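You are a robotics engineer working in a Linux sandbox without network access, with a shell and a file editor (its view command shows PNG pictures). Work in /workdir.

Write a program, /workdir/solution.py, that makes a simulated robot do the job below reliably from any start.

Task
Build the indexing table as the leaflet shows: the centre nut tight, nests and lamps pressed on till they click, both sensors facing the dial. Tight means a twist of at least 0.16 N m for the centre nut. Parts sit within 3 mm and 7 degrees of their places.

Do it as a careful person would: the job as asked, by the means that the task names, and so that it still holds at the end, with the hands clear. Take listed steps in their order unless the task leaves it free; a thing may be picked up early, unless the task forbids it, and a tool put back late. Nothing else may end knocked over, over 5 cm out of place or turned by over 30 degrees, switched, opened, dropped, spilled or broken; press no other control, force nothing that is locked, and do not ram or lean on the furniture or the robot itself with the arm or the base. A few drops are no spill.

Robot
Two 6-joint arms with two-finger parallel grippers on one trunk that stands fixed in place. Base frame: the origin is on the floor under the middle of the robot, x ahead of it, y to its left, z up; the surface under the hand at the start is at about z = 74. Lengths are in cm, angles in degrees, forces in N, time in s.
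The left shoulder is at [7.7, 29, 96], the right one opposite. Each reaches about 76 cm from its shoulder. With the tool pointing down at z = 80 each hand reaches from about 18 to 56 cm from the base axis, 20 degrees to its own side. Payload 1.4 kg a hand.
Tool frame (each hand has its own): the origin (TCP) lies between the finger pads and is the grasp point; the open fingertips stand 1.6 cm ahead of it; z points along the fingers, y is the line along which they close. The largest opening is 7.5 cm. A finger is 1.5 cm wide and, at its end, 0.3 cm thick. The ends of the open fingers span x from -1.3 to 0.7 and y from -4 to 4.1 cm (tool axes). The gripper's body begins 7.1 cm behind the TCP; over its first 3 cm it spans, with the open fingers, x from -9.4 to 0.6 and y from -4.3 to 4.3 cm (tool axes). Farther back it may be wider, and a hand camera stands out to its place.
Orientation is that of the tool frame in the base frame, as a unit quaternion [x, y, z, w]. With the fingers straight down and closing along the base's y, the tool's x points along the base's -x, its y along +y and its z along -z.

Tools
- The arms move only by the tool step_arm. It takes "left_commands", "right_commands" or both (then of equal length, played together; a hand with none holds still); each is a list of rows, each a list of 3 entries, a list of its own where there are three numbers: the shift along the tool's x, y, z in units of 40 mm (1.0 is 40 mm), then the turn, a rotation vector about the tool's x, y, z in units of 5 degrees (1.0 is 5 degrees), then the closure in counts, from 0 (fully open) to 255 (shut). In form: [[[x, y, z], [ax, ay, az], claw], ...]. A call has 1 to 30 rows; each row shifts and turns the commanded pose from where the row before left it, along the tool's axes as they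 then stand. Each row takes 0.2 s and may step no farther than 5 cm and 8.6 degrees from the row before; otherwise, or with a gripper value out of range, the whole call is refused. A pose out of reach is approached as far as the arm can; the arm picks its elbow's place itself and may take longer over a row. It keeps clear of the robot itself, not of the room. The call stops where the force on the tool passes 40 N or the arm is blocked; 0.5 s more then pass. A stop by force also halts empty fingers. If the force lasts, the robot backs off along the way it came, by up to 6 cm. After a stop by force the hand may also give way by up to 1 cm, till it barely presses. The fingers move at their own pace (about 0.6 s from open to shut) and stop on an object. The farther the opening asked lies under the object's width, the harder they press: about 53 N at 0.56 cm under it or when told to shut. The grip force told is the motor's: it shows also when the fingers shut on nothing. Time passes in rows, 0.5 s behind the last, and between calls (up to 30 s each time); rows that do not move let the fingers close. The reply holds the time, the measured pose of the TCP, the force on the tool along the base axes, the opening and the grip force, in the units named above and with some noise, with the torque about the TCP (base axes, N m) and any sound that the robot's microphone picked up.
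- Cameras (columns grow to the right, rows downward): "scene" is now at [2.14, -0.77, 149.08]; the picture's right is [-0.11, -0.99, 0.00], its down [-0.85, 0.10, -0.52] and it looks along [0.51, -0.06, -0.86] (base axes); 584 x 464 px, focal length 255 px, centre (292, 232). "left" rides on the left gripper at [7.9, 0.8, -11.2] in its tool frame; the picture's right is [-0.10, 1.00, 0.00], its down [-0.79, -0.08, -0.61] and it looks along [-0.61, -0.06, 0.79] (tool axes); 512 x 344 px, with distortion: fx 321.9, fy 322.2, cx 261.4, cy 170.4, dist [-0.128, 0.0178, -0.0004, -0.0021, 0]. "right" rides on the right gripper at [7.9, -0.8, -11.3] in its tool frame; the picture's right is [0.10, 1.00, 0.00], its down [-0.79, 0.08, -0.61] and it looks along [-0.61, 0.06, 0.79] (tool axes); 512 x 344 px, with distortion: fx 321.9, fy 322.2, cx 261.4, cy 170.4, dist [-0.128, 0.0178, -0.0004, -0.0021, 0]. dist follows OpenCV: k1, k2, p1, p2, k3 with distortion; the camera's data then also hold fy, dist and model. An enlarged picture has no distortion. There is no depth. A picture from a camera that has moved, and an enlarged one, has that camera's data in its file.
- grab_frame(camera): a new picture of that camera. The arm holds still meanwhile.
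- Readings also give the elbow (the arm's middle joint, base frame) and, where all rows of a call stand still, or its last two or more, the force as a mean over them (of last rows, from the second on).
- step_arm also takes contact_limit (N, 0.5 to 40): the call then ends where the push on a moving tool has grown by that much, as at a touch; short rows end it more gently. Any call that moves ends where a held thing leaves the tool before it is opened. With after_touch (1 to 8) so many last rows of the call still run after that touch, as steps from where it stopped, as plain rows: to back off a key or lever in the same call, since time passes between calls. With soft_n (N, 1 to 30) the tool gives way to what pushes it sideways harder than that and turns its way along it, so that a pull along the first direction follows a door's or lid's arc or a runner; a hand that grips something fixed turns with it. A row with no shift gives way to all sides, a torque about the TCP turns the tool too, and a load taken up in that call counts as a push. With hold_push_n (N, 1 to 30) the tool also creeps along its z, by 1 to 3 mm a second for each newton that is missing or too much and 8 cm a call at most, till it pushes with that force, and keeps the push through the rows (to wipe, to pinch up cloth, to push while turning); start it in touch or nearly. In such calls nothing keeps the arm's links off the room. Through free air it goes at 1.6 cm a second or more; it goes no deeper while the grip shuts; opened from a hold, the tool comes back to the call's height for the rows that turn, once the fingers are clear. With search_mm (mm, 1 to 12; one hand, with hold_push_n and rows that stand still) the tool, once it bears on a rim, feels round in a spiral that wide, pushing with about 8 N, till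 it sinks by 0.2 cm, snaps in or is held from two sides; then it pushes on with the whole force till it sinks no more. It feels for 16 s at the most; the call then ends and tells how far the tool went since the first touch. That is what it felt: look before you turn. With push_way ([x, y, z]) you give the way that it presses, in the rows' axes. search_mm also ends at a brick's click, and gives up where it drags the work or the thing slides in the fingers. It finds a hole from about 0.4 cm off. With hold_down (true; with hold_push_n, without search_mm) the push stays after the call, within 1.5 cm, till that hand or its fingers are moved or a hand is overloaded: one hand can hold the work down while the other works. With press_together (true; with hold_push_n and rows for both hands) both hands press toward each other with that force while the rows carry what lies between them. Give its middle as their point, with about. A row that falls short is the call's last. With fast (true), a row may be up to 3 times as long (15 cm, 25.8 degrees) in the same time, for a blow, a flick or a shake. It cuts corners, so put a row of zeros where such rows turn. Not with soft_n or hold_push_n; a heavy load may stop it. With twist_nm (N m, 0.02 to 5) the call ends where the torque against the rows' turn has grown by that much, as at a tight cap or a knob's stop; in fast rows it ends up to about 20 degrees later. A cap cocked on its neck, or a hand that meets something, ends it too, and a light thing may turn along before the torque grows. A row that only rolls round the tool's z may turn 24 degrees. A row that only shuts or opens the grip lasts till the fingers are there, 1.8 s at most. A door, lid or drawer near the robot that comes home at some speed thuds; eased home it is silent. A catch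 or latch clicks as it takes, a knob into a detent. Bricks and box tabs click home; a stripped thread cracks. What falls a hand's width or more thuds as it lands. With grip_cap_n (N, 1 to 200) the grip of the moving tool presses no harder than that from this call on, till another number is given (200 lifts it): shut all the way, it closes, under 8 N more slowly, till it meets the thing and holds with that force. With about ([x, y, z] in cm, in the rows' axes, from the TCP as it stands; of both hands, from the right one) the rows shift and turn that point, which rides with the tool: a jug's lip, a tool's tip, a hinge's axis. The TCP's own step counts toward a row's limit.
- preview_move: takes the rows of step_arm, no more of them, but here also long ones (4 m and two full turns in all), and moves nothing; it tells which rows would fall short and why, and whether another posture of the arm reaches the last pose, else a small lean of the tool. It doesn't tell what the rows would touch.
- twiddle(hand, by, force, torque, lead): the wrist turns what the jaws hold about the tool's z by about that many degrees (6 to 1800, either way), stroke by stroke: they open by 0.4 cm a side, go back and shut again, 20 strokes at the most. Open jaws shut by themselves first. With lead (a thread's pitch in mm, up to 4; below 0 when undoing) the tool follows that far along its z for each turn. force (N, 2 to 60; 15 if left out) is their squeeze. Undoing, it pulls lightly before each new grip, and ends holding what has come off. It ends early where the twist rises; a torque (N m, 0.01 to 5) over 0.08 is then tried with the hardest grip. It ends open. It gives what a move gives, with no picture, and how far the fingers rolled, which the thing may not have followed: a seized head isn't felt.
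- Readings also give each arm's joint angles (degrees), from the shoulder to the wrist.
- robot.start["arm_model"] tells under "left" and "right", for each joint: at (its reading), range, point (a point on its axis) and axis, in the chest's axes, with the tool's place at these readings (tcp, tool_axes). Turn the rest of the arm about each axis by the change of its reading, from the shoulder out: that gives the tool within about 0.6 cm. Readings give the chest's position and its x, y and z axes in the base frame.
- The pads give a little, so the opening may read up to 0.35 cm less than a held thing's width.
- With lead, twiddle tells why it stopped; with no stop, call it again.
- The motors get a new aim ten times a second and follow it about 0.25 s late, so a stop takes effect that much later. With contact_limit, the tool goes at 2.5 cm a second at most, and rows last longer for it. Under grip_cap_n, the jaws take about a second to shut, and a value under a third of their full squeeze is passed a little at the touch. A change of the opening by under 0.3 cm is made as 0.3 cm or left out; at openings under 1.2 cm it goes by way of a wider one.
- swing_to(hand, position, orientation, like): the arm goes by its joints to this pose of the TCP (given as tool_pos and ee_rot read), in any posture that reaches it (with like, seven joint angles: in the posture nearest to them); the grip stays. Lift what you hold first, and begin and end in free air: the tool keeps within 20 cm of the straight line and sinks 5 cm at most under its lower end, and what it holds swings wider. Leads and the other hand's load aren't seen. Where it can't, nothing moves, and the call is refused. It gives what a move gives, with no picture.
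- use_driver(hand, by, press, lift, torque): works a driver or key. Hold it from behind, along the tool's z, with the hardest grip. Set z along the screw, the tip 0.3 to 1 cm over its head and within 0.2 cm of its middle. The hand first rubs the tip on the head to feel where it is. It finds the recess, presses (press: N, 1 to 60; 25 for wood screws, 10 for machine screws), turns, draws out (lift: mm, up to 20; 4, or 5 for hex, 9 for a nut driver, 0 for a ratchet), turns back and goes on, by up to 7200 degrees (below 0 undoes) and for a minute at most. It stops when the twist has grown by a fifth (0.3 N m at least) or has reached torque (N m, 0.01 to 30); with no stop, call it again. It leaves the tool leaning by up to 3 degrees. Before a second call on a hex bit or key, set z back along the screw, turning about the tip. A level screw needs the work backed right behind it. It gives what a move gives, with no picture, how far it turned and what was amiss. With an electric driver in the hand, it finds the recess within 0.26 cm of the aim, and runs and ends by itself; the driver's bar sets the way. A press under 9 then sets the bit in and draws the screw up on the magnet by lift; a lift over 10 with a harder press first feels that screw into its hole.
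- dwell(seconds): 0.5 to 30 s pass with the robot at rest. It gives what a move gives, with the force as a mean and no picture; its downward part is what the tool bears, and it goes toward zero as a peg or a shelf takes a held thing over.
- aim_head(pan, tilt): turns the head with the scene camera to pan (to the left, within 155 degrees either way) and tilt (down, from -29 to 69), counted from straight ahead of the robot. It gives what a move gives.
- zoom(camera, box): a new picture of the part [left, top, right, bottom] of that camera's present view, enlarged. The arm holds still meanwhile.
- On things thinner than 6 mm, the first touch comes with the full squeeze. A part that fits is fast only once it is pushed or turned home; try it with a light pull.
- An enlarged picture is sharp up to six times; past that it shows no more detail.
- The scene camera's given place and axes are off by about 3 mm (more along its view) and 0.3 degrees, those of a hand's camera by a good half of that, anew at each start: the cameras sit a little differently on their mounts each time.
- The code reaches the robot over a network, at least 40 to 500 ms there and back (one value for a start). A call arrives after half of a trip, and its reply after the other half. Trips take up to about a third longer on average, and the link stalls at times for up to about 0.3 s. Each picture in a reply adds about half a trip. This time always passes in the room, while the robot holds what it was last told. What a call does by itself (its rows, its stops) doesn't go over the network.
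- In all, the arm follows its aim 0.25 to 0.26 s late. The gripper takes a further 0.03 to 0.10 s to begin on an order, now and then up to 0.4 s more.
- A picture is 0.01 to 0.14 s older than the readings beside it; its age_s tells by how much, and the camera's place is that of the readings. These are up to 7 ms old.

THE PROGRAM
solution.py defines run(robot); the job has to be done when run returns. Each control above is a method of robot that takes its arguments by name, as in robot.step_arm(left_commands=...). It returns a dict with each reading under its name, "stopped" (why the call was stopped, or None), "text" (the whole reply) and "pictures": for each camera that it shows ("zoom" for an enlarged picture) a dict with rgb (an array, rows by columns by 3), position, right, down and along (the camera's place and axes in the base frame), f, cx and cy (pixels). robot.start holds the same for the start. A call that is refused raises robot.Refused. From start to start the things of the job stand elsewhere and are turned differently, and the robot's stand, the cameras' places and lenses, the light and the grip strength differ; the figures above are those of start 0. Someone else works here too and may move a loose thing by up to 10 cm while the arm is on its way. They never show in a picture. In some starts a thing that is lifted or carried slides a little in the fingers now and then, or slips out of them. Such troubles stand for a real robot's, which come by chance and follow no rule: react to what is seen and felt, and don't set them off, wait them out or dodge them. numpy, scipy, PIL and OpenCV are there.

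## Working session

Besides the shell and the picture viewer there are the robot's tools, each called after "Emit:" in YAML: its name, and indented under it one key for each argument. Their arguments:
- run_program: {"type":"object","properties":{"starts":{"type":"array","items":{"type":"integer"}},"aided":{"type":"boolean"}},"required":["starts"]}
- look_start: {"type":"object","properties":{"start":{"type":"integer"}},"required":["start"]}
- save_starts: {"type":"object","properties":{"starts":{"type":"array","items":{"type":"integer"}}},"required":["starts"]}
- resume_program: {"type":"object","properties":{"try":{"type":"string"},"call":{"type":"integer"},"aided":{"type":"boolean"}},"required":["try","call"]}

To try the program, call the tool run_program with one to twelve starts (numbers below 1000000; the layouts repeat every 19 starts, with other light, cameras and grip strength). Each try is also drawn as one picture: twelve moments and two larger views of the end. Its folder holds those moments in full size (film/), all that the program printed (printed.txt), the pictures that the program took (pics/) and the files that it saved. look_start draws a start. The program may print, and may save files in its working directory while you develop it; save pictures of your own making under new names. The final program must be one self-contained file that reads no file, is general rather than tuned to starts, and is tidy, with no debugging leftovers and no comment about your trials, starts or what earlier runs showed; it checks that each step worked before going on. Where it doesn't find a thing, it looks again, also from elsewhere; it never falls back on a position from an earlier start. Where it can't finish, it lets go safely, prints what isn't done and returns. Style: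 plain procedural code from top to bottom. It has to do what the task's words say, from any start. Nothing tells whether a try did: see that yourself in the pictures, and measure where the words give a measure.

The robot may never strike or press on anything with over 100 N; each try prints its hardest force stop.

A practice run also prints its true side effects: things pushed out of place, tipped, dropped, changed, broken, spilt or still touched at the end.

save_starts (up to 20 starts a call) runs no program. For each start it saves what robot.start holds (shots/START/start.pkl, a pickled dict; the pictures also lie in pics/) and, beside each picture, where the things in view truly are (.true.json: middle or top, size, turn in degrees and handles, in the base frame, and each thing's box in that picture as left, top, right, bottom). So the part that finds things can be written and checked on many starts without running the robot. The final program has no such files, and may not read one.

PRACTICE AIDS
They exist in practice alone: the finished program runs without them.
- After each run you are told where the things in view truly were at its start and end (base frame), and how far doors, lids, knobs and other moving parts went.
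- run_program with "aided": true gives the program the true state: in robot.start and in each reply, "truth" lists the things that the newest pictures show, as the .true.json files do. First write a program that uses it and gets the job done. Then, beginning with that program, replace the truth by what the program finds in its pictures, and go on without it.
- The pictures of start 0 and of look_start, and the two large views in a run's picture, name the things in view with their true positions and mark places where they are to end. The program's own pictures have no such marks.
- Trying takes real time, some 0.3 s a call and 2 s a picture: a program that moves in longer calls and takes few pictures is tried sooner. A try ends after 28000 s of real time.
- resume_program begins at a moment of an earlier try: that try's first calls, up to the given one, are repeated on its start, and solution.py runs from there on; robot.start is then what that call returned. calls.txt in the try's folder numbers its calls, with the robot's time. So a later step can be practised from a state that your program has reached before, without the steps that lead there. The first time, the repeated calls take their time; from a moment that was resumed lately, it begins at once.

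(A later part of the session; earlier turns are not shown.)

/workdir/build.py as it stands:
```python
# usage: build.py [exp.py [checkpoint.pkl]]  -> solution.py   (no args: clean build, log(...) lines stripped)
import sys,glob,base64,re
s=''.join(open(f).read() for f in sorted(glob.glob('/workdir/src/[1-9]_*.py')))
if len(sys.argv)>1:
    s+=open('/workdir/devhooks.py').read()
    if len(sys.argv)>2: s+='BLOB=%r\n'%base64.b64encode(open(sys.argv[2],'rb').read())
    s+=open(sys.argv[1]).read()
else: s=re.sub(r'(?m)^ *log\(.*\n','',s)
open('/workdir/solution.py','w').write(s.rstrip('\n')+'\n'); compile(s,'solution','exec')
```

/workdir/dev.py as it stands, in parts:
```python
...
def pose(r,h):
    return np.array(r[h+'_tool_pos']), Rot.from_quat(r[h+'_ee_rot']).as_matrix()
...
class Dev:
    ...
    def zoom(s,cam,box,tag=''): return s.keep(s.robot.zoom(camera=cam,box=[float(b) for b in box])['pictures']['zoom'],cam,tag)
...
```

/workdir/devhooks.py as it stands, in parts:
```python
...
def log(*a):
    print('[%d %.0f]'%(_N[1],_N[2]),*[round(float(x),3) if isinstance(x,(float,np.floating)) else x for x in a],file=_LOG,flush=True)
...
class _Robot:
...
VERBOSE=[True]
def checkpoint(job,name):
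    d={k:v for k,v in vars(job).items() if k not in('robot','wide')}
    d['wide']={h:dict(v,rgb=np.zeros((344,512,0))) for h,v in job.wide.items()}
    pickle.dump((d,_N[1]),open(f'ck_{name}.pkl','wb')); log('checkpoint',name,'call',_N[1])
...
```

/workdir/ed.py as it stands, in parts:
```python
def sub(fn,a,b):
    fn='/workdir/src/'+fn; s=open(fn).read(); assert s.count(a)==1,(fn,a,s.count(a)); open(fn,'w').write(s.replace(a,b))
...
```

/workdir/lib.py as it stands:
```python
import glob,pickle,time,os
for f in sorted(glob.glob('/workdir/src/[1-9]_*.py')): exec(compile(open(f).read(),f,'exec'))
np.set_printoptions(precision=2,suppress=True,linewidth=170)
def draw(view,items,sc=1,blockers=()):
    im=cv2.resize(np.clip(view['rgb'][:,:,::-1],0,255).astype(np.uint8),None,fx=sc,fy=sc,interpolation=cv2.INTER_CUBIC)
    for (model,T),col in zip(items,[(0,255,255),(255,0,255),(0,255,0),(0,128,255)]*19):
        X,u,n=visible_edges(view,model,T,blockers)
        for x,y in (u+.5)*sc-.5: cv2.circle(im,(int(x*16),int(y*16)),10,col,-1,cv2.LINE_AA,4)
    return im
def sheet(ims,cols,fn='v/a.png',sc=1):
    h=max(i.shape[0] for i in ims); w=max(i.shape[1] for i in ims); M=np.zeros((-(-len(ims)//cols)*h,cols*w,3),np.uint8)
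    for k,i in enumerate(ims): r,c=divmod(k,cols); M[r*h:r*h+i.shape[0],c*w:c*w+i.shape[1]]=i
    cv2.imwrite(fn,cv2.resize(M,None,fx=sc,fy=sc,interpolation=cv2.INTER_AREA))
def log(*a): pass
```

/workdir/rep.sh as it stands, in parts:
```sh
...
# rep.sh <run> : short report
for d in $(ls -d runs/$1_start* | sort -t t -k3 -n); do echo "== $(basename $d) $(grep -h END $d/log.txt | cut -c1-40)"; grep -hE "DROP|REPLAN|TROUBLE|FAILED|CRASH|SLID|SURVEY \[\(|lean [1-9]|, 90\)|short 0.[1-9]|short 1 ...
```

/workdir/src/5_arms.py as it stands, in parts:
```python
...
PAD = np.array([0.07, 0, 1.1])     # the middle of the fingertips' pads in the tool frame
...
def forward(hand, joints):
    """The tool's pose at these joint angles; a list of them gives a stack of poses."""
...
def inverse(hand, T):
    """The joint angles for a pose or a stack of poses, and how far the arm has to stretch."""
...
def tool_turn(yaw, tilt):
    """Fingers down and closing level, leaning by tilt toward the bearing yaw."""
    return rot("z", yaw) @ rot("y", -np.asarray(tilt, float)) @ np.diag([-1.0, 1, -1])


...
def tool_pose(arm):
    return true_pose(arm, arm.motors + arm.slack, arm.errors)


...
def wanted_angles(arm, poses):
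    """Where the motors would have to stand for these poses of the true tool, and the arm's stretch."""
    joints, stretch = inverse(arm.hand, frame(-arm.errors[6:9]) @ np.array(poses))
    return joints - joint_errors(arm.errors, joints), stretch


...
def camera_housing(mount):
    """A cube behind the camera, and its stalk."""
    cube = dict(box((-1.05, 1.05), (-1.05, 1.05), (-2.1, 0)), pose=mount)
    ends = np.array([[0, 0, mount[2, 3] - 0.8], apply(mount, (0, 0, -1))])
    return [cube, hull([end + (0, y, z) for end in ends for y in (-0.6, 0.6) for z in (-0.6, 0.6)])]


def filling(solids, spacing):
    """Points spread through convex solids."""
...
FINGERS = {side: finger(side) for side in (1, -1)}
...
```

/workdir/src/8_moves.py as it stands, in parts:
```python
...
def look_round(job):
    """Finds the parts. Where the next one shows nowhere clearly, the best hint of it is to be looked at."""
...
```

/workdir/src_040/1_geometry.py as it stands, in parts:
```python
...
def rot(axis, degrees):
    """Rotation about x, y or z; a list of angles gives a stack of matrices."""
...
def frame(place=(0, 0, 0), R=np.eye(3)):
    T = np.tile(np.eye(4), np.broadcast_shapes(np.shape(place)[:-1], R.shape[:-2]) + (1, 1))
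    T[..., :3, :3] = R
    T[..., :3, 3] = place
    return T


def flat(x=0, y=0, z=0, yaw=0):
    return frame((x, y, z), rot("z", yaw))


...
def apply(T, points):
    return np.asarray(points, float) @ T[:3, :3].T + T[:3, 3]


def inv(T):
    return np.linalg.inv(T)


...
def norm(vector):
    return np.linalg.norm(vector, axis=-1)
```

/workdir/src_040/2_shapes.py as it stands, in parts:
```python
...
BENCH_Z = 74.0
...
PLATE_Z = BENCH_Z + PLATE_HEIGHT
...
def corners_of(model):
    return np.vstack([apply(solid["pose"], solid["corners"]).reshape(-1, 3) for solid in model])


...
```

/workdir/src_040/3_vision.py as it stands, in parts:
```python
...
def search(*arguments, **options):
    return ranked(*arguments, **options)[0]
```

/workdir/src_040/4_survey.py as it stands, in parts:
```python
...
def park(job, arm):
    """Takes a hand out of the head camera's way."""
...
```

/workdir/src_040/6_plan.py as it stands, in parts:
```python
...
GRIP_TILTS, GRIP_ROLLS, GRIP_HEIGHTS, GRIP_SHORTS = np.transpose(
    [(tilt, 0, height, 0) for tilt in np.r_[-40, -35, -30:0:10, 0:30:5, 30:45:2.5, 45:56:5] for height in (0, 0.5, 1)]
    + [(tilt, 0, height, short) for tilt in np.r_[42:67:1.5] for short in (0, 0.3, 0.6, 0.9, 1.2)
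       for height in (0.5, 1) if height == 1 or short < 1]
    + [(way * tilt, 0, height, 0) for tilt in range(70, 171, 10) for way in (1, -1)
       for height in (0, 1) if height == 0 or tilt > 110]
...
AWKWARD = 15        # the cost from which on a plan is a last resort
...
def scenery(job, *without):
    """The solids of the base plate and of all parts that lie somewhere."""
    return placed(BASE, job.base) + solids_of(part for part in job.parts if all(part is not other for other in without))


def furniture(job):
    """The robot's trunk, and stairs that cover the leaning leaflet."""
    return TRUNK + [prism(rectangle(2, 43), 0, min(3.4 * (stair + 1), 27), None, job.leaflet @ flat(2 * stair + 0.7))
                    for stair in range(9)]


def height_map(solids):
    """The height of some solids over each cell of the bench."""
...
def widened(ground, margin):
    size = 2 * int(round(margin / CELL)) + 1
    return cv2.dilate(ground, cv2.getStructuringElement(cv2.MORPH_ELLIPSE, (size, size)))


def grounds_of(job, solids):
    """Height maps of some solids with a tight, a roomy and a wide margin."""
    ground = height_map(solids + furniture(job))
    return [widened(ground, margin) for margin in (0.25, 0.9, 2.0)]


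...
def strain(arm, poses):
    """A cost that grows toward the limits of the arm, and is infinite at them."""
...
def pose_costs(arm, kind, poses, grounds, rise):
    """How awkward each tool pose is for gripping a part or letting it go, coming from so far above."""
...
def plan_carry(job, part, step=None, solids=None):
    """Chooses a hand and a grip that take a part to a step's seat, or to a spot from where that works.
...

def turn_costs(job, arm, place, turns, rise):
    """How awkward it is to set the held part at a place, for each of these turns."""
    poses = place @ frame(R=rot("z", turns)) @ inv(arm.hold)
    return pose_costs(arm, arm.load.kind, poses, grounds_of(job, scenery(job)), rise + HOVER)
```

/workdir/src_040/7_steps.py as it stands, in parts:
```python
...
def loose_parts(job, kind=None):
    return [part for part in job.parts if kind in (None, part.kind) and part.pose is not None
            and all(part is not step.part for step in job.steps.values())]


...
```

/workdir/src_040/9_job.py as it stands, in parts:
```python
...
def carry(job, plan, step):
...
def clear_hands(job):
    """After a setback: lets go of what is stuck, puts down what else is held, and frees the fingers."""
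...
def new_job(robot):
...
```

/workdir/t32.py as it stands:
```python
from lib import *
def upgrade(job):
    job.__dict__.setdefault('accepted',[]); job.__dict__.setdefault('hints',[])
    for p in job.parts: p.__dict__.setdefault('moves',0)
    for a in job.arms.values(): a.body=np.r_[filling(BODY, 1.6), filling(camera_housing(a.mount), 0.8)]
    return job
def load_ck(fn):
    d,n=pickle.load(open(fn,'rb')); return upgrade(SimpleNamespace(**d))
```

View /workdir/v/a.png

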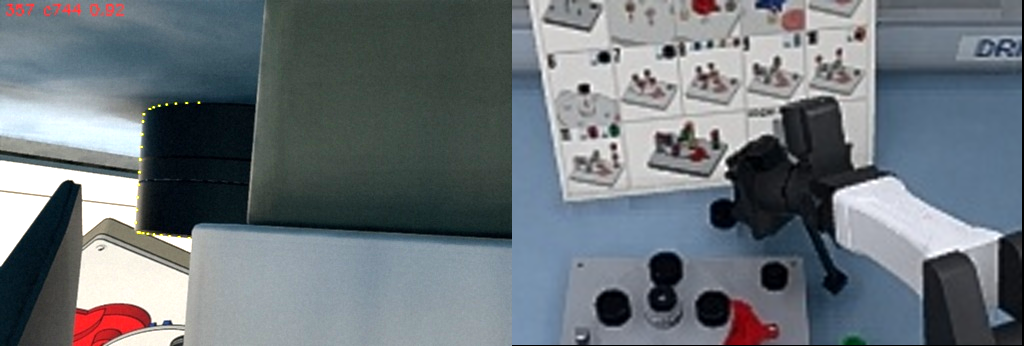

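```bash
cd /workdir && cat > x18.py <<'E'

_set_gap=set_gap
def set_gap(job,arm,gap,**o):
    if gap: return _set_gap(job,arm,gap,**o)
    def tell(tag):
        r=job.robot.last; j,s=inverse(arm.hand,forward(arm.hand,arm.aim))
        log('  ',tag,'tool',tool_pose(arm)[:3,3],'motors',arm.motors,'aim',arm.aim,'stretch %.2f'%s,'gap',arm.gap,'F',r[arm.hand+'_wrist_force'])
        p=job.robot.zoom(camera=arm.hand,box=[130,100,390,275])['pictures']['zoom']; cv2.imwrite('h%d_%s.jpg'%(_N[1],tag),p['rgb'][:,:,::-1])
    tell('before')
    _set_gap(job,arm,gap,**o)
    tell('after')
def run(robot):
    robot=_Robot(robot); VERBOSE[0]=False
    job=new_job(robot); look_round(job); checkpoint(job,'seen')
    for kind in ('nest','red lamp'):
        part=max(loose_parts(job,kind),key=lambda p:p.pose[0,3])
        for _ in range(3):
            try:
                plan=plan_carry(job,part)
                if not np.isfinite(plan.cost): log('NO PLAN',kind,part.pose[:3,3]); break
                carry(job,plan,None)
                if part.moves: log('MOVED',kind); break
            except Exception as e:
                log('TROUBLE',kind,e,'' if type(e) is RuntimeError else traceback.format_exc())
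                clear_hands(job); look_round(job)
                part=max(loose_parts(job,kind),key=lambda p:p.pose[0,3])
    for arm in job.arms.values(): park(job,arm)
E
python3 build.py x18.py
```

```text
(no output)
```

Emit:
run_program:
  starts: [16,35,54,92,130,149,168,225]

```text
start 16: the program ran to its end; ended at 153 s after 117 calls; force stops 0; side effects: none; picture: runs/042_start16/film.png
truly, at the start (base frame, cm): short bush middle [39.2, -14.2, 74.6], turned 106.0 degrees; tall bush middle [37.7, 12.8, 74.9], turned 161.0 degrees; drive crank middle [59.6, -34.2, 75.4], turned -101.0 degrees; star wheel middle [38.3, 32.4, 75.8], turned 39.0 degrees; dial plate middle [55.3, 36.1, 75.1], turned -94.0 degrees; red workpiece middle [46.3, -21.6, 75.2], turned 128.0 degrees; yellow workpiece middle [40.8, -26.1, 75.2], turned -174.0 degrees; green workpiece middle [50.1, -14.3, 75.2], turned -56.0 degrees; blue workpiece middle [42.5, -48.5, 75.2], turned -170.0 degrees; sensor post middle [40.2, 21.5, 77.6], turned -68.0 degrees; sensor post middle [70.5, 51.4, 77.6], turned -29.0 degrees; light sensor middle [41.9, 43.3, 75.4], turned -10.0 degrees; centre nut middle [55.2, 55.4, 74.8], turned -15.0 degrees; dial nest middle [36.6, -0.8, 74.9], turned -103.0 degrees; dial nest middle [67.8, -17.5, 74.9], turned 52.0 degrees; dial nest middle [70.3, -0.6, 74.9], turned -77.0 degrees
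truly, at the end (base frame, cm): short bush middle [39.2, -14.2, 74.6], turned 106.0 degrees; tall bush middle [37.7, 12.8, 74.9], turned 161.0 degrees; drive crank middle [59.6, -34.2, 75.4], turned -101.0 degrees; star wheel middle [38.3, 32.4, 75.8], turned 39.0 degrees; dial plate middle [55.3, 36.1, 75.1], turned -94.0 degrees; red workpiece middle [46.3, -21.6, 75.2], turned 128.0 degrees; yellow workpiece middle [40.8, -26.1, 75.2], turned -174.0 degrees; green workpiece middle [50.1, -14.3, 75.2], turned -56.0 degrees; blue workpiece middle [42.5, -48.5, 75.2], turned -170.0 degrees; sensor post middle [40.2, 21.5, 77.6], turned -68.0 degrees; light sensor middle [68.8, 38.5, 75.4], turned 98.0 degrees; sensor post middle [70.5, 51.4, 77.6], turned -29.0 degrees; light sensor middle [41.9, 43.3, 75.4], turned -10.0 degrees; centre nut middle [55.2, 55.4, 74.8], turned -15.0 degrees; dial nest middle [36.6, -0.8, 74.9], turned -103.0 degrees; dial nest middle [67.8, -17.5, 74.9], turned 52.0 degrees

start 35: the program ran to its end; ended at 211 s after 127 calls; force stops 0; side effects: none; picture: runs/042_start35/film.png
truly, at the start (base frame, cm): short bush middle [39.2, -14.2, 74.6], turned 106.0 degrees; tall bush middle [37.7, 12.8, 74.9], turned 161.0 degrees; drive crank middle [59.6, -34.2, 75.4], turned -101.0 degrees; star wheel middle [38.3, 32.4, 75.8], turned 39.0 degrees; dial plate middle [55.3, 36.1, 75.1], turned -94.0 degrees; red workpiece middle [46.3, -21.6, 75.2], turned 128.0 degrees; yellow workpiece middle [40.8, -26.1, 75.2], turned -174.0 degrees; green workpiece middle [50.1, -14.3, 75.2], turned -56.0 degrees; blue workpiece middle [42.5, -48.5, 75.2], turned -170.0 degrees; sensor post middle [40.2, 21.5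, 77.6], turned -68.0 degrees; light sensor middle [68.8, 38.5, 75.4], turned 98.0 degrees; sensor post middle [70.5, 51.4, 77.6], turned -29.0 degrees; light sensor middle [41.9, 43.3, 75.4], turned -10.0 degrees; centre nut middle [55.2, 55.4, 74.8], turned -15.0 degrees; dial nest middle [36.6, -0.8, 74.9], turned -103.0 degrees; dial nest middle [67.8, -17.5, 74.9], turned 52.0 degrees
truly, at the end (base frame, cm): short bush middle [39.2, -14.2, 74.6], turned 106.0 degrees; tall bush middle [37.7, 12.8, 74.9], turned 161.0 degrees; drive crank middle [59.6, -34.2, 75.4], turned -101.0 degrees; star wheel middle [38.3, 32.4, 75.8], turned 39.0 degrees; dial plate middle [55.3, 36.1, 75.1], turned -94.0 degrees; red workpiece middle [46.3, -21.6, 75.2], turned 128.0 degrees; yellow workpiece middle [40.8, -26.1, 75.2], turned -174.0 degrees; green workpiece middle [50.1, -14.3, 75.2], turned -56.0 degrees; blue workpiece middle [42.5, -48.5, 75.2], turned -170.0 degrees; sensor post middle [40.2, 21.5, 77.6], turned -68.0 degrees; light sensor middle [68.8, 38.5, 75.4], turned 98.0 degrees; sensor post middle [70.5, 51.4, 77.6], turned -29.0 degrees; light sensor middle [41.9, 43.3, 75.4], turned -10.0 degrees; centre nut middle [55.2, 55.4, 74.8], turned -15.0 degrees; dial nest middle [36.6, -0.8, 74.9], turned -103.0 degrees; dial nest middle [67.8, -17.5, 74.9], turned 52.0 degrees

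start 54: the program ran to its end; ended at 173 s after 106 calls; force stops 0; side effects: none; picture: runs/042_start54/film.png
truly, at the start (base frame, cm): short bush middle [39.2, -14.2, 74.6], turned 106.0 degrees; tall bush middle [37.7, 12.8, 74.9], turned 161.0 degrees; drive crank middle [59.6, -34.2, 75.4], turned -101.0 degrees; star wheel middle [38.3, 32.4, 75.8], turned 39.0 degrees; dial plate middle [55.3, 36.1, 75.1], turned -94.0 degrees; red workpiece middle [46.3, -21.6, 75.2], turned 128.0 degrees; yellow workpiece middle [40.8, -26.1, 75.2], turned -174.0 degrees; green workpiece middle [50.1, -14.3, 75.2], turned -56.0 degrees; blue workpiece middle [42.5, -48.5, 75.2], turned -170.0 degrees; sensor post middle [40.2, 21.5, 77.6], turned -68.0 degrees; light sensor middle [68.8, 38.5, 75.4], turned 98.0 degrees; sensor post middle [70.5, 51.4, 77.6], turned -29.0 degrees; light sensor middle [41.9, 43.3, 75.4], turned -10.0 degrees; centre nut middle [55.2, 55.4, 74.8], turned -15.0 degrees; dial nest middle [36.6, -0.8, 74.9], turned -103.0 degrees; dial nest middle [67.8, -17.5, 74.9], turned 52.0 degrees
truly, at the end (base frame, cm): short bush middle [39.2, -14.2, 74.6], turned 106.0 degrees; tall bush middle [37.7, 12.8, 74.9], turned 161.0 degrees; drive crank middle [59.6, -34.2, 75.4], turned -101.0 degrees; star wheel middle [38.3, 32.4, 75.8], turned 39.0 degrees; dial plate middle [55.3, 36.1, 75.1], turned -94.0 degrees; red workpiece middle [46.3, -21.6, 75.2], turned 128.0 degrees; yellow workpiece middle [40.8, -26.1, 75.2], turned -174.0 degrees; green workpiece middle [50.1, -14.3, 75.2], turned -56.0 degrees; blue workpiece middle [42.5, -48.5, 75.2], turned -170.0 degrees; sensor post middle [40.2, 21.5,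 77.6], turned -68.0 degrees; light sensor middle [68.8, 38.5, 75.4], turned 98.0 degrees; sensor post middle [70.5, 51.4, 77.6], turned -29.0 degrees; light sensor middle [41.9, 43.3, 75.4], turned -10.0 degrees; centre nut middle [55.2, 55.4, 74.8], turned -15.0 degrees; dial nest middle [36.6, -0.8, 74.9], turned -103.0 degrees; dial nest middle [67.8, -17.5, 74.9], turned 52.0 degrees

start 92: the program ran to its end; ended at 170 s after 139 calls; force stops 0; side effects: none; picture: runs/042_start92/film.png
truly, at the start (base frame, cm): short bush middle [39.2, -14.2, 74.6], turned 106.0 degrees; tall bush middle [37.7, 12.8, 74.9], turned 161.0 degrees; drive crank middle [59.5, -34.2, 75.4], turned -101.0 degrees; star wheel middle [38.3, 32.3, 75.8], turned 39.0 degrees; dial plate middle [55.3, 36.1, 75.1], turned -94.0 degrees; red workpiece middle [46.3, -21.6, 75.2], turned 128.0 degrees; yellow workpiece middle [40.8, -26.2, 75.2], turned -174.0 degrees; green workpiece middle [50.1, -14.3, 75.2], turned -56.0 degrees; blue workpiece middle [42.5, -48.6, 75.2], turned -170.0 degrees; sensor post middle [40.2, 21.5, 77.6], turned -69.0 degrees; sensor post middle [70.5, 51.4, 77.6], turned -29.0 degrees; light sensor middle [41.9, 43.2, 75.4], turned -10.0 degrees; centre nut middle [55.2, 55.4, 74.8], turned -15.0 degrees; dial nest middle [36.6, -0.8, 74.9], turned -103.0 degrees; dial nest middle [67.8, -17.5, 74.9], turned 52.0 degrees; dial nest middle [70.3, -0.6, 74.9], turned -77.0 degrees
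truly, at the end (base frame, cm): short bush middle [39.2, -14.2, 74.6], turned 106.0 degrees; tall bush middle [37.7, 12.8, 74.9], turned 161.0 degrees; drive crank middle [59.5, -34.2, 75.4], turned -101.0 degrees; star wheel middle [38.3, 32.3, 75.8], turned 39.0 degrees; dial plate middle [55.3, 36.1, 75.1], turned -94.0 degrees; red workpiece middle [46.3, -21.6, 75.2], turned 128.0 degrees; yellow workpiece middle [40.8, -26.2, 75.2], turned -174.0 degrees; green workpiece middle [50.1, -14.3, 75.2], turned -56.0 degrees; blue workpiece middle [42.5, -48.6, 75.2], turned -170.0 degrees; sensor post middle [40.2, 21.5, 77.6], turned -69.0 degrees; light sensor middle [68.9, 38.5, 75.4], turned 98.0 degrees; sensor post middle [70.5, 51.4, 77.6], turned -29.0 degrees; light sensor middle [41.9, 43.2, 75.4], turned -10.0 degrees; centre nut middle [55.2, 55.4, 74.8], turned -15.0 degrees; dial nest middle [36.6, -0.8, 74.9], turned -103.0 degrees; dial nest middle [67.8, -17.5, 74.9], turned 52.0 degrees

start 130: the program ran to its end; ended at 188 s after 130 calls; force stops 0; side effects: none; picture: runs/042_start130/film.png
truly, at the start (base frame, cm): short bush middle [39.2, -14.2, 74.6], turned 106.0 degrees; tall bush middle [37.7, 12.8, 74.9], turned 161.0 degrees; drive crank middle [59.6, -34.2, 75.4], turned -101.0 degrees; star wheel middle [38.3, 32.4, 75.8], turned 39.0 degrees; dial plate middle [55.3, 36.1, 75.1], turned -94.0 degrees; red workpiece middle [46.3, -21.6, 75.2], turned 128.0 degrees; yellow workpiece middle [40.8, -26.1, 75.2], turned -174.0 degrees; green workpiece middle [50.1, -14.3, 75.2], turned -56.0 degrees; blue workpiece middle [42.5, -48.5, 75.2], turned -170.0 degrees; sensor post middle [40.2, 21.5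, 77.6], turned -68.0 degrees; sensor post middle [70.5, 51.4, 77.6], turned -29.0 degrees; light sensor middle [41.9, 43.3, 75.4], turned -10.0 degrees; centre nut middle [55.2, 55.4, 74.8], turned -15.0 degrees; dial nest middle [36.6, -0.8, 74.9], turned -103.0 degrees; dial nest middle [67.8, -17.5, 74.9], turned 52.0 degrees; dial nest middle [70.3, -0.6, 74.9], turned -77.0 degrees
truly, at the end (base frame, cm): short bush middle [39.2, -14.2, 74.6], turned 106.0 degrees; tall bush middle [37.7, 12.8, 74.9], turned 161.0 degrees; drive crank middle [59.6, -34.2, 75.4], turned -101.0 degrees; star wheel middle [38.3, 32.4, 75.8], turned 39.0 degrees; dial plate middle [55.3, 36.1, 75.1], turned -94.0 degrees; red workpiece middle [46.3, -21.6, 75.2], turned 128.0 degrees; yellow workpiece middle [40.8, -26.1, 75.2], turned -174.0 degrees; green workpiece middle [50.1, -14.3, 75.2], turned -56.0 degrees; blue workpiece middle [42.5, -48.5, 75.2], turned -170.0 degrees; sensor post middle [40.2, 21.5, 77.6], turned -68.0 degrees; light sensor middle [68.8, 38.5, 75.4], turned 98.0 degrees; sensor post middle [70.5, 51.4, 77.6], turned -29.0 degrees; light sensor middle [41.9, 43.3, 75.4], turned -10.0 degrees; centre nut middle [55.2, 55.4, 74.8], turned -15.0 degrees; dial nest middle [36.6, -0.8, 74.9], turned -103.0 degrees; dial nest middle [67.8, -17.5, 74.9], turned 52.0 degrees

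start 149: the program ran to its end; ended at 155 s after 118 calls; force stops 0; side effects: none; picture: runs/042_start149/film.png
truly, at the start (base frame, cm): short bush middle [39.2, -14.2, 74.6], turned 106.0 degrees; tall bush middle [37.7, 12.8, 74.9], turned 161.0 degrees; drive crank middle [59.5, -34.2, 75.4], turned -101.0 degrees; star wheel middle [38.3, 32.3, 75.8], turned 39.0 degrees; dial plate middle [55.3, 36.1, 75.1], turned -94.0 degrees; red workpiece middle [46.3, -21.6, 75.2], turned 128.0 degrees; yellow workpiece middle [40.8, -26.2, 75.2], turned -174.0 degrees; green workpiece middle [50.1, -14.3, 75.2], turned -56.0 degrees; blue workpiece middle [42.5, -48.6, 75.2], turned -170.0 degrees; sensor post middle [40.2, 21.5, 77.6], turned -69.0 degrees; light sensor middle [68.9, 38.5, 75.4], turned 98.0 degrees; sensor post middle [70.5, 51.4, 77.6], turned -29.0 degrees; light sensor middle [41.9, 43.2, 75.4], turned -10.0 degrees; centre nut middle [55.2, 55.4, 74.8], turned -15.0 degrees; dial nest middle [36.6, -0.8, 74.9], turned -103.0 degrees; dial nest middle [67.8, -17.5, 74.9], turned 52.0 degrees
truly, at the end (base frame, cm): short bush middle [39.2, -14.2, 74.6], turned 106.0 degrees; tall bush middle [37.7, 12.8, 74.9], turned 161.0 degrees; drive crank middle [59.5, -34.2, 75.4], turned -101.0 degrees; star wheel middle [38.3, 32.3, 75.8], turned 39.0 degrees; dial plate middle [55.3, 36.1, 75.1], turned -94.0 degrees; red workpiece middle [46.3, -21.6, 75.2], turned 128.0 degrees; yellow workpiece middle [40.8, -26.2, 75.2], turned -174.0 degrees; green workpiece middle [50.1, -14.3, 75.2], turned -56.0 degrees; blue workpiece middle [42.5, -48.6, 75.2], turned -170.0 degrees; sensor post middle [40.2, 21.5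, 77.6], turned -69.0 degrees; light sensor middle [68.9, 38.5, 75.4], turned 98.0 degrees; sensor post middle [70.5, 51.4, 77.6], turned -29.0 degrees; light sensor middle [41.9, 43.2, 75.4], turned -10.0 degrees; centre nut middle [55.2, 55.4, 74.8], turned -15.0 degrees; dial nest middle [36.6, -0.8, 74.9], turned -103.0 degrees; dial nest middle [67.8, -17.5, 74.9], turned 52.0 degrees

start 168: the program ran to its end; ended at 164 s after 123 calls; force stops 0; side effects: none; picture: runs/042_start168/film.png
truly, at the start (base frame, cm): short bush middle [39.2, -14.2, 74.6], turned 106.0 degrees; tall bush middle [37.7, 12.8, 74.9], turned 161.0 degrees; drive crank middle [59.5, -34.2, 75.4], turned -101.0 degrees; star wheel middle [38.3, 32.3, 75.8], turned 39.0 degrees; dial plate middle [55.3, 36.1, 75.1], turned -94.0 degrees; red workpiece middle [46.3, -21.6, 75.2], turned 128.0 degrees; yellow workpiece middle [40.8, -26.2, 75.2], turned -174.0 degrees; green workpiece middle [50.1, -14.3, 75.2], turned -56.0 degrees; blue workpiece middle [42.5, -48.6, 75.2], turned -170.0 degrees; sensor post middle [40.2, 21.5, 77.6], turned -69.0 degrees; sensor post middle [70.5, 51.4, 77.6], turned -29.0 degrees; light sensor middle [41.9, 43.2, 75.4], turned -10.0 degrees; centre nut middle [55.2, 55.4, 74.8], turned -15.0 degrees; dial nest middle [36.6, -0.8, 74.9], turned -103.0 degrees; dial nest middle [67.8, -17.5, 74.9], turned 52.0 degrees; dial nest middle [70.3, -0.6, 74.9], turned -77.0 degrees
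truly, at the end (base frame, cm): short bush middle [39.2, -14.2, 74.6], turned 106.0 degrees; tall bush middle [37.7, 12.8, 74.9], turned 161.0 degrees; drive crank middle [59.5, -34.2, 75.4], turned -101.0 degrees; star wheel middle [38.3, 32.3, 75.8], turned 39.0 degrees; dial plate middle [55.3, 36.1, 75.1], turned -94.0 degrees; red workpiece middle [46.3, -21.6, 75.2], turned 128.0 degrees; yellow workpiece middle [40.8, -26.2, 75.2], turned -174.0 degrees; green workpiece middle [50.1, -14.3, 75.2], turned -56.0 degrees; blue workpiece middle [42.5, -48.6, 75.2], turned -170.0 degrees; sensor post middle [40.2, 21.5, 77.6], turned -69.0 degrees; light sensor middle [68.9, 38.5, 75.4], turned 98.0 degrees; sensor post middle [70.5, 51.4, 77.6], turned -29.0 degrees; light sensor middle [41.9, 43.2, 75.4], turned -10.0 degrees; centre nut middle [55.2, 55.4, 74.8], turned -15.0 degrees; dial nest middle [36.6, -0.8, 74.9], turned -103.0 degrees; dial nest middle [67.8, -17.5, 74.9], turned 52.0 degrees

start 225: the program ran to its end; ended at 147 s after 122 calls; force stops 0; side effects: none; picture: runs/042_start225/film.png
truly, at the start (base frame, cm): short bush middle [39.2, -14.2, 74.6], turned 106.0 degrees; tall bush middle [37.7, 12.8, 74.9], turned 161.0 degrees; drive crank middle [59.5, -34.2, 75.4], turned -101.0 degrees; star wheel middle [38.3, 32.3, 75.8], turned 39.0 degrees; dial plate middle [55.3, 36.1, 75.1], turned -94.0 degrees; red workpiece middle [46.3, -21.6, 75.2], turned 128.0 degrees; yellow workpiece middle [40.8, -26.2, 75.2], turned -174.0 degrees; green workpiece middle [50.1, -14.3, 75.2], turned -56.0 degrees; blue workpiece middle [42.5, -48.6, 75.2], turned -170.0 degrees; sensor post middle [40.2, 21.5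, 77.6], turned -69.0 degrees; light sensor middle [68.9, 38.5, 75.4], turned 98.0 degrees; sensor post middle [70.5, 51.4, 77.6], turned -29.0 degrees; light sensor middle [41.9, 43.2, 75.4], turned -10.0 degrees; dial nest middle [36.6, -0.8, 74.9], turned -103.0 degrees; dial nest middle [67.8, -17.5, 74.9], turned 52.0 degrees; dial nest middle [70.3, -0.6, 74.9], turned -77.0 degrees
truly, at the end (base frame, cm): short bush middle [39.2, -14.2, 74.6], turned 106.0 degrees; tall bush middle [37.7, 12.8, 74.9], turned 161.0 degrees; drive crank middle [59.5, -34.2, 75.4], turned -101.0 degrees; star wheel middle [38.3, 32.3, 75.8], turned 39.0 degrees; dial plate middle [55.3, 36.1, 75.1], turned -94.0 degrees; red workpiece middle [46.3, -21.6, 75.2], turned 128.0 degrees; yellow workpiece middle [40.8, -26.2, 75.2], turned -174.0 degrees; green workpiece middle [50.1, -14.3, 75.2], turned -56.0 degrees; blue workpiece middle [42.5, -48.6, 75.2], turned -170.0 degrees; sensor post middle [40.2, 21.5, 77.6], turned -69.0 degrees; light sensor middle [68.9, 38.5, 75.4], turned 98.0 degrees; sensor post middle [70.5, 51.4, 77.6], turned -29.0 degrees; light sensor middle [41.9, 43.2, 75.4], turned -10.0 degrees; centre nut middle [55.2, 55.4, 74.8], turned -15.0 degrees; dial nest middle [36.6, -0.8, 74.9], turned -103.0 degrees; dial nest middle [67.8, -17.5, 74.9], turned 52.0 degrees
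```

```bash
cd /workdir && python3 build.py; for s in 16 35 54 92 130 149 168 225; do echo == $s; grep "CARRY\|TROUBLE\|NO PLAN\|grip miss\|  gap\|MOVED" runs/042_start$s/log.txt | sed 's/array//g; s/  */ /g; s/-> ((.*)) *, 0)//; s/lean 0//' | cut -c1-120 | tr '\n' '|' | sed 's/\[[0-9]* [0-9]*\]//g; s/| CARRY/\n CARRY/g'; echo; done
```

```text
== 16
 CARRY nest -> (([ 45., -39.]), 0) right tilt 57.0 short 0.9 cost 18.743 from [70.84 -0.53 74. ] | grip miss [-0.14 -0.09 -0.48]| grip miss [-0.01 -0.12 0.09]| gap 0.0| TROUBLE nest the jaws missed it | NO PLAN nest [72.22 0.61 74. ]
 CARRY red lamp -> (([ 45., -39.]), 0) right tilt 63.0 short 0.9 cost 48.562 from [ 80. -26.62 74. ] | grip miss [ 0.01 -0.06 0.01]| gap 3.29| MOVED red lamp|
== 35
 CARRY nest -> (([ 45., -39.]), 0) right tilt 55.5 short 0.9 cost 17.762 from [69.25 -0.64 74. ] | grip miss [-0.02 -0.04 -0.03]| gap 3.51| MOVED nest
 CARRY red lamp -> (([ 37., -41.]), 0) right tilt 61.5 short 0.9 cost 33.898 from [ 78.31 -26.68 74. ] | grip miss [-0.57 -0.04 -0.29]| grip miss [-0.51 -0.04 0.11]| grip miss [-0.41 0.01 0.15]| gap 3.19| MOVED red lamp|
== 54
 CARRY nest -> (([ 45., -39.]), 0) right tilt 57.0 short 0.9 cost 18.672 from [69.99 -1.03 74. ] | grip miss [-0.05 -0.15 -0.16]| gap 0.0| TROUBLE nest the jaws missed it | NO PLAN nest [71.33 0.18 74. ]
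 CARRY red lamp -> (([ 45., -39.]), 0) right tilt 63.0 short 0.9 cost 33.514 from [ 79.14 -27.12 74. ] | grip miss [ 0. -0.02 -0.01]| gap 3.29| MOVED red lamp|
== 92
 CARRY nest -> (([ 45., -39.]), 0) right tilt 55.5 short 0.9 cost 17.864 from [70.29 -0.61 74. ] | grip miss [0.31 0.09 0.5 ]| grip miss [ 0.03 -0.02 0.01]| gap 0.0| TROUBLE nest the jaws missed it | NO PLAN nest [72.21 0.7 74. ]
 CARRY red lamp -> (([ 45., -39.]), 0) right tilt 61.5 short 0.9 cost 33.058 from [ 79.39 -26.69 74. ] | grip miss [-0.53 0.01 -0.32]| grip miss [-0.37 0.01 -0.03]| grip miss [-0.24 0. 0.38]| gap 3.19| MOVED red lamp|
== 130
 CARRY nest -> (([ 45., -39.]), 0) right tilt 57.0 short 0.9 cost 18.613 from [70.95 -0.31 74. ] | grip miss [-0.04 -0.09 0.03]| gap 0.0| TROUBLE nest the jaws missed it | NO PLAN nest [72.51 0.97 74. ]
 CARRY red lamp -> (([ 45., -39.]), 0) right tilt 61.5 short 0.9 cost 32.992 from [ 80.01 -26.41 74. ] | grip miss [-0.38 0.09 -0.17]| grip miss [-0.33 0.03 0.31]| grip miss [-0.44 -0.08 -0.17]| gap 3.19| MOVED red lamp|
== 149
 CARRY nest -> (([ 45., -39.]), 0) right tilt 55.5 short 0.9 cost 17.751 from [70.22 -0.82 74. ] | grip miss [ 0.07 0.07 -0.03]| gap 3.57| MOVED nest
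 CARRY red lamp -> (([ 37., -42.]), 0) right tilt 61.5 short 0.9 cost 34.434 from [ 79.27 -26.93 74. ] | grip miss [-0.39 -0. 0.05]| grip miss [-0.39 -0.02 0.05]| grip miss [-0.39 0.05 -0.09]| gap 3.25| MOVED red lamp|
== 168
 CARRY nest -> (([ 45., -39.]), 0) right tilt 55.5 short 0.9 cost 17.904 from [70.55 -0.59 74. ] | grip miss [-0.04 0.02 -0.1 ]| gap 0.0| TROUBLE nest the jaws missed it | NO PLAN nest [72.82 0.81 74. ]
 CARRY red lamp -> (([ 45., -39.]), 0) right tilt 63.0 short 0.9 cost 63.654 from [ 79.71 -26.68 74. ] | grip miss [-0.01 -0.02 -0.33]| grip miss [-0.06 0.05 0.01]| gap 3.19| MOVED red lamp|
== 225
 CARRY nest -> (([ 45., -39.]), 0) right tilt 55.5 short 0.9 cost 17.716 from [70.72 -0.68 74. ] | grip miss [ 0.07 0.05 -0.06]| gap 3.59| MOVED nest
 CARRY red lamp -> (([ 37., -43.]), 0) right tilt 61.5 short 0.9 cost 33.854 from [ 79.96 -26.74 74. ] | grip miss [-0.34 0.03 -0.17]| grip miss [-0.3 0.03 -0.05]| grip miss [-0.29 -0.02 0.07]| gap 3.17| MOVED red lamp|
```

```bash
cd /workdir; for s in 16 168 225; do grep "before\|after" runs/042_start$s/log.txt | head -2 | sed 's/  */ /g' | cut -c1-220; done; python3 - <<'E'
import cv2,glob,re
from lib import sheet
ims=[]
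for s in (16,168,225):
    fs=sorted(glob.glob(f'runs/042_start{s}/h*_*.jpg'),key=lambda f:int(re.search(r'/h(\d+)',f).group(1)))[:2]
    ims+=[cv2.convertScaleAbs(cv2.imread(f),alpha=1.7) for f in fs]
sheet(ims,2,sc=.85)
E
```

```text
[74 94] before tool [69.41 -2.09 75.74] motors [ 20.46 83.11 33.57 9.04 -19.83 -13.15] aim [ 20.47 82.74 34.21 8.8 -20.02 -13.11] stretch 50.80 gap 5.4 F [0.9, 0.9, -0.6]
[76 98] after tool [69.37 -2.08 75.67] motors [ 20.49 83.07 33.79 8.9 -19.94 -13.11] aim [ 20.47 82.74 34.21 8.8 -20.02 -13.11] stretch 50.80 gap 0.0 F [2.4, 1.9, -0.6]
[66 89] before tool [68.96 -1.99 75.5 ] motors [ 21.64 82.43 34.01 10.11 -14.43 -9.81] aim [ 21.65 82.96 34.58 9.15 -14.71 -9.84] stretch 50.77 gap 5.4 F [-3.1, -1.6, 1.2]
[68 92] after tool [68.88 -1.98 75.06] motors [ 21.62 82.61 34.73 9.13 -14.59 -9.93] aim [ 21.65 82.96 34.58 9.15 -14.71 -9.84] stretch 50.77 gap 0.0 F [1.5, 1.6, 0.0]
[67 79] before tool [69.32 -1.96 75.65] motors [ 21.68 82.06 35.29 8.61 -14.28 -9.45] aim [ 21.71 81.4 35.97 8.07 -14.02 -9.72] stretch 50.66 gap 5.41 F [1.4, -0.4, -0.4]
[69 81] after tool [69.32 -1.96 75.62] motors [ 21.72 81.97 35.62 8.25 -14.23 -9.48] aim [ 21.71 81.4 35.97 8.07 -14.02 -9.72] stretch 50.66 gap 3.59 F [3.3, 2.0, 0.3]
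```

View /workdir/v/a.png

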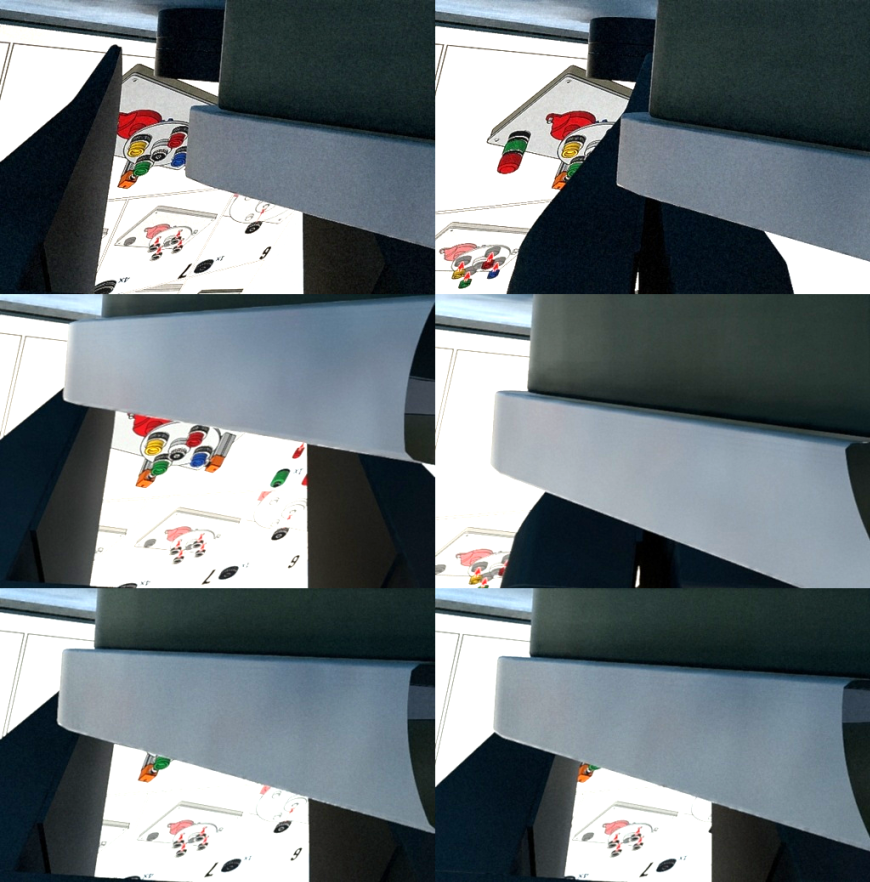

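```bash
cd /workdir && sed -n 1,60p src/2_shapes.py | grep -n "BASE" ; grep -n "^BASE" -B2 -A14 src/2_shapes.py | cut -c1-150; cat > t63.py <<'E'
from t32 import *
import itertools
def grip(bear,tilt,tips,short,roll=0):
    R=tool_turn(bear,tilt)@rot('z',roll); pad=R@PAD+short[:,None]*rot('z',bear)[...,0]
    low=(R@FINGERS[1]['corners'].T)[...,2,:].min(-1)
    return frame(np.stack([-pad[:,0],-pad[:,1],tips-low],-1),R)
for s in (16,35,54,92,130,149,168,225):
    job=load_ck(f'runs/042_start{s}/ck_seen.pkl'); arm=job.arms['right']
    part=max(loose_parts(job,'nest'),key=lambda p:p.pose[0,3])
    b,t,sh=[a.ravel() for a in np.meshgrid(np.arange(30,52,1.),np.arange(50,62,.5),np.arange(-.3,1.6,.1),indexing='ij')]
    cube=np.vstack([corners_of([camera_housing(arm.mount)[0]])]); pts=filling(camera_housing(arm.mount),.3)
    out=[]
    for tips in (.4,.65,.925):
        P=flat(*part.pose[:3,3])@grip(b,t,tips,sh); j,st=wanted_angles(arm,P); ok=np.flatnonzero(st<51.1)
        W=np.einsum('nij,kj->nki',(inv(job.base)@P[ok])[:,:3],np.c_[pts,np.ones(len(pts))])
        v=W[...,2].min(1)+PLATE_Z-BENCH_Z
        d=np.maximum(np.abs(W[...,:2]-[1.5,-2])-[10.7,14.2],0); lat=np.where(W[...,2]<.3,norm(d),9).min(1)
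        for m,vv in ((1,.3),(.6,.3),(.4,.15)):
            g=ok[(lat>m)&(v>vv)]; k=g[sh[g].argmin()] if len(g) else None
            out.append('%.1f(%d,%.0f)'%(sh[k],b[k],t[k]) if k is not None else '-')
        out.append('|')
    print(s,*out)
E
python3 t63.py
```

```text
159-
160-
161:BASE = base_model()
162-KINDS = {
163-    "dial": kind_of(dial_model(), 4.16, (1.0, 1.4), 3.0, turn=90),
164-    "crank": kind_of(crank_model(), 2.56, (1.7, 2.0), 0.6, turn=360),
165-    "star wheel": kind_of(star_model(), 3.18, (1.2, 1.8), 0.6, turn=90),
166-    "post": kind_of(post_model(), 2.8, (4.8, 5.2), 1.0, turn=90, flats=90, alike=[upturned(6.2)]),
167-    "sensor": kind_of(sensor_model(), 2.6, (0.9, 1.8), 0.3, turn=360, flats=180, marks=sensor_marks(),
168-                      alike=flat(z=1.35) @ frame(R=Rotation.create_group("O").as_matrix()) @ flat(z=-1.35)),
169-    "green lamp": kind_of(lamp_model("green"), 3.4, (1.3, 2.5), 0.3),
170-    "red lamp": kind_of(lamp_model("red"), 3.4, (1.3, 2.6), 0.3),
171-    "nest": kind_of([cylinder(3.77, 0, 1.92, "black", lines="Tfs", bevels=(0.06, 0.05))], 3.8, (0.65, 1.2), 0.2,
172-                    alike=[upturned(1.92)], marks=[hole(1.45, 0, upturned(0), 0.05)]),
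173-    "nut": kind_of(nut_model(), 3.0, (0.55, 0.95), 0.2, alike=[upturned(2.07)],
174-                   marks=[hole(size, 0, upturned(0), 0.03) for size in (0.88, 1.78)]),
175-    **{shade + " workpiece": kind_of(ring_model(3.0, 2.4, 2.0, shade, (0.09, 0.04), 0), 3.0, (1.4, 1.7), 0.2,
16 1.1(40,55) 0.9(39,55) 0.8(38,55) | 0.8(41,56) 0.7(39,56) 0.4(39,56) | 0.6(41,56) 0.4(40,57) 0.2(40,58) |
35 0.8(41,56) 0.6(39,56) 0.5(39,56) | 0.6(41,56) 0.5(39,56) 0.3(39,56) | 0.4(41,57) 0.2(40,57) 0.1(39,57) |
54 0.9(40,55) 0.8(39,55) 0.5(39,56) | 0.7(41,56) 0.5(39,56) 0.3(40,57) | 0.4(42,58) 0.3(40,57) 0.1(40,58) |
92 0.8(40,56) 0.7(39,56) 0.5(38,56) | 0.6(41,56) 0.4(39,56) 0.3(39,57) | 0.4(41,58) 0.2(40,58) 0.1(39,58) |
130 0.8(41,56) 0.7(39,56) 0.5(39,56) | 0.6(41,56) 0.4(40,56) 0.2(40,57) | 0.4(41,57) 0.2(40,57) 0.1(39,57) |
149 0.9(41,55) 0.8(38,54) 0.6(38,56) | 0.6(41,56) 0.5(40,56) 0.3(39,56) | 0.4(42,57) 0.3(40,57) 0.1(40,58) |
168 0.9(40,56) 0.8(38,55) 0.6(38,56) | 0.7(40,56) 0.6(39,56) 0.5(38,56) | 0.5(41,57) 0.4(39,57) 0.2(39,58) |
225 0.8(41,56) 0.7(39,55) 0.5(39,56) | 0.6(41,56) 0.5(40,56) 0.2(40,57) | 0.4(42,57) 0.2(40,57) 0.1(41,58) |
```

```bash
cd /workdir && cp -r src src_ctx13 && cat ed.py | head -20 && python3 - <<'E'
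from ed import *
sub('src/6_plan.py','''def grounds_of(job, solids):
    """Height maps of some solids with a tight, a roomy and a wide margin."""
    ground = height_map(solids + furniture(job))
    return [widened(ground, margin) for margin in (0.25, 0.9, 2.0)]''','''def grounds_of(job, solids, roomy=0.9):
    """Height maps of some solids with a tight, a roomy and a wide margin."""
    ground = height_map(solids + furniture(job))
    return [widened(ground, margin) for margin in (0.25, roomy, 2.0)]''')
sub('src/6_plan.py','''def turn_costs(job, arm, place, turns, rise):''','''def deepened(job, arm, part, planned, seen, grip):
    """A grip that falls short of a part's middle, finely varied to get as near to it as room and reach allow."""
    turns, tilts, shares = np.mgrid[-6:6.1, -3:3.1:0.5, 0:1.05:0.1].reshape(3, -1)
    pads = apply(grip, PAD) * np.c_[shares, shares, np.ones(len(shares))]
    grips = frame(R=rot("z", turns)) @ frame(pads, grip[:3, :3] @ rot("y", tilts)) @ frame(-PAD)
    costs = pose_costs(arm, part.kind, planned @ grips, grounds_of(job, scenery(job, part), 0.5), 0)
    costs += strain(arm, seen @ grips)
    costs = np.where(costs < AWKWARD, costs + 12 * norm(pads[:, :2]), np.inf)
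    log('  deepened', costs.min(), turns[costs.argmin()], tilts[costs.argmin()], shares[costs.argmin()])
    return grips[costs.argmin()] if np.isfinite(costs.min()) else grip


def turn_costs(job, arm, place, turns, rise):''')
E
cat > t64.py <<'E'
from t32 import *
def log(*a): print('   ',*[round(float(x),2) if isinstance(x,float) else x for x in a],end='')
import lib,t32
for s in (16,35,54,92,130,149,168,225):
    job=load_ck(f'runs/042_start{s}/ck_seen.pkl')
    for kind,off in (('nest',(0,0,-.4)),('red lamp',(.3,.1,-.8))):
        part=max(loose_parts(job,kind),key=lambda p:p.pose[0,3]); plan=plan_carry(job,part); arm=plan.arm
        t=time.time(); g=deepened(job,arm,part,part.pose,flat(*off)@part.pose,plan.grip)
        def d(g): 
            P=part.pose@g; return 'short %.2f tilt %.1f bear %.0f cam %.2f st %.2f'%(norm(apply(g,PAD)[:2]),np.degrees(np.arccos(-P[2,2])),np.degrees(np.arctan2(P[1,2],P[0,2])),apply(P,arm.body)[:,2].min()-BENCH_Z,wanted_angles(arm,[flat(*off)@P])[1][0])
        print(s,kind,GRIP_HEIGHTS[plan.choice[1]],d(plan.grip),'->',d(g),'%.1fs'%(time.time()-t))
E
python3 t64.py
```

```text
def sub(fn,a,b):
    fn='/workdir/src/'+fn; s=open(fn).read(); assert s.count(a)==1,(fn,a,s.count(a)); open(fn,'w').write(s.replace(a,b))
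def between(fn,a,b,new):
    fn='/workdir/src/'+fn; s=open(fn).read(); i=s.index(a); j=s.index(b,i) if b else len(s); open(fn,'w').write(s[:i]+new+s[j:])Traceback (most recent call last):
  File "<stdin>", line 2, in <module>
  File "/workdir/ed.py", line 2, in sub
    fn='/workdir/src/'+fn; s=open(fn).read(); assert s.count(a)==1,(fn,a,s.count(a)); open(fn,'w').write(s.replace(a,b))
                             ~~~~^^^^
FileNotFoundError: [Errno 2] No such file or directory: '/workdir/src/src/6_plan.py'
Traceback (most recent call last):
  File "/workdir/t64.py", line 8, in <module>
    t=time.time(); g=deepened(job,arm,part,part.pose,flat(*off)@part.pose,plan.grip)
                     ^^^^^^^^
NameError: name 'deepened' is not defined
```

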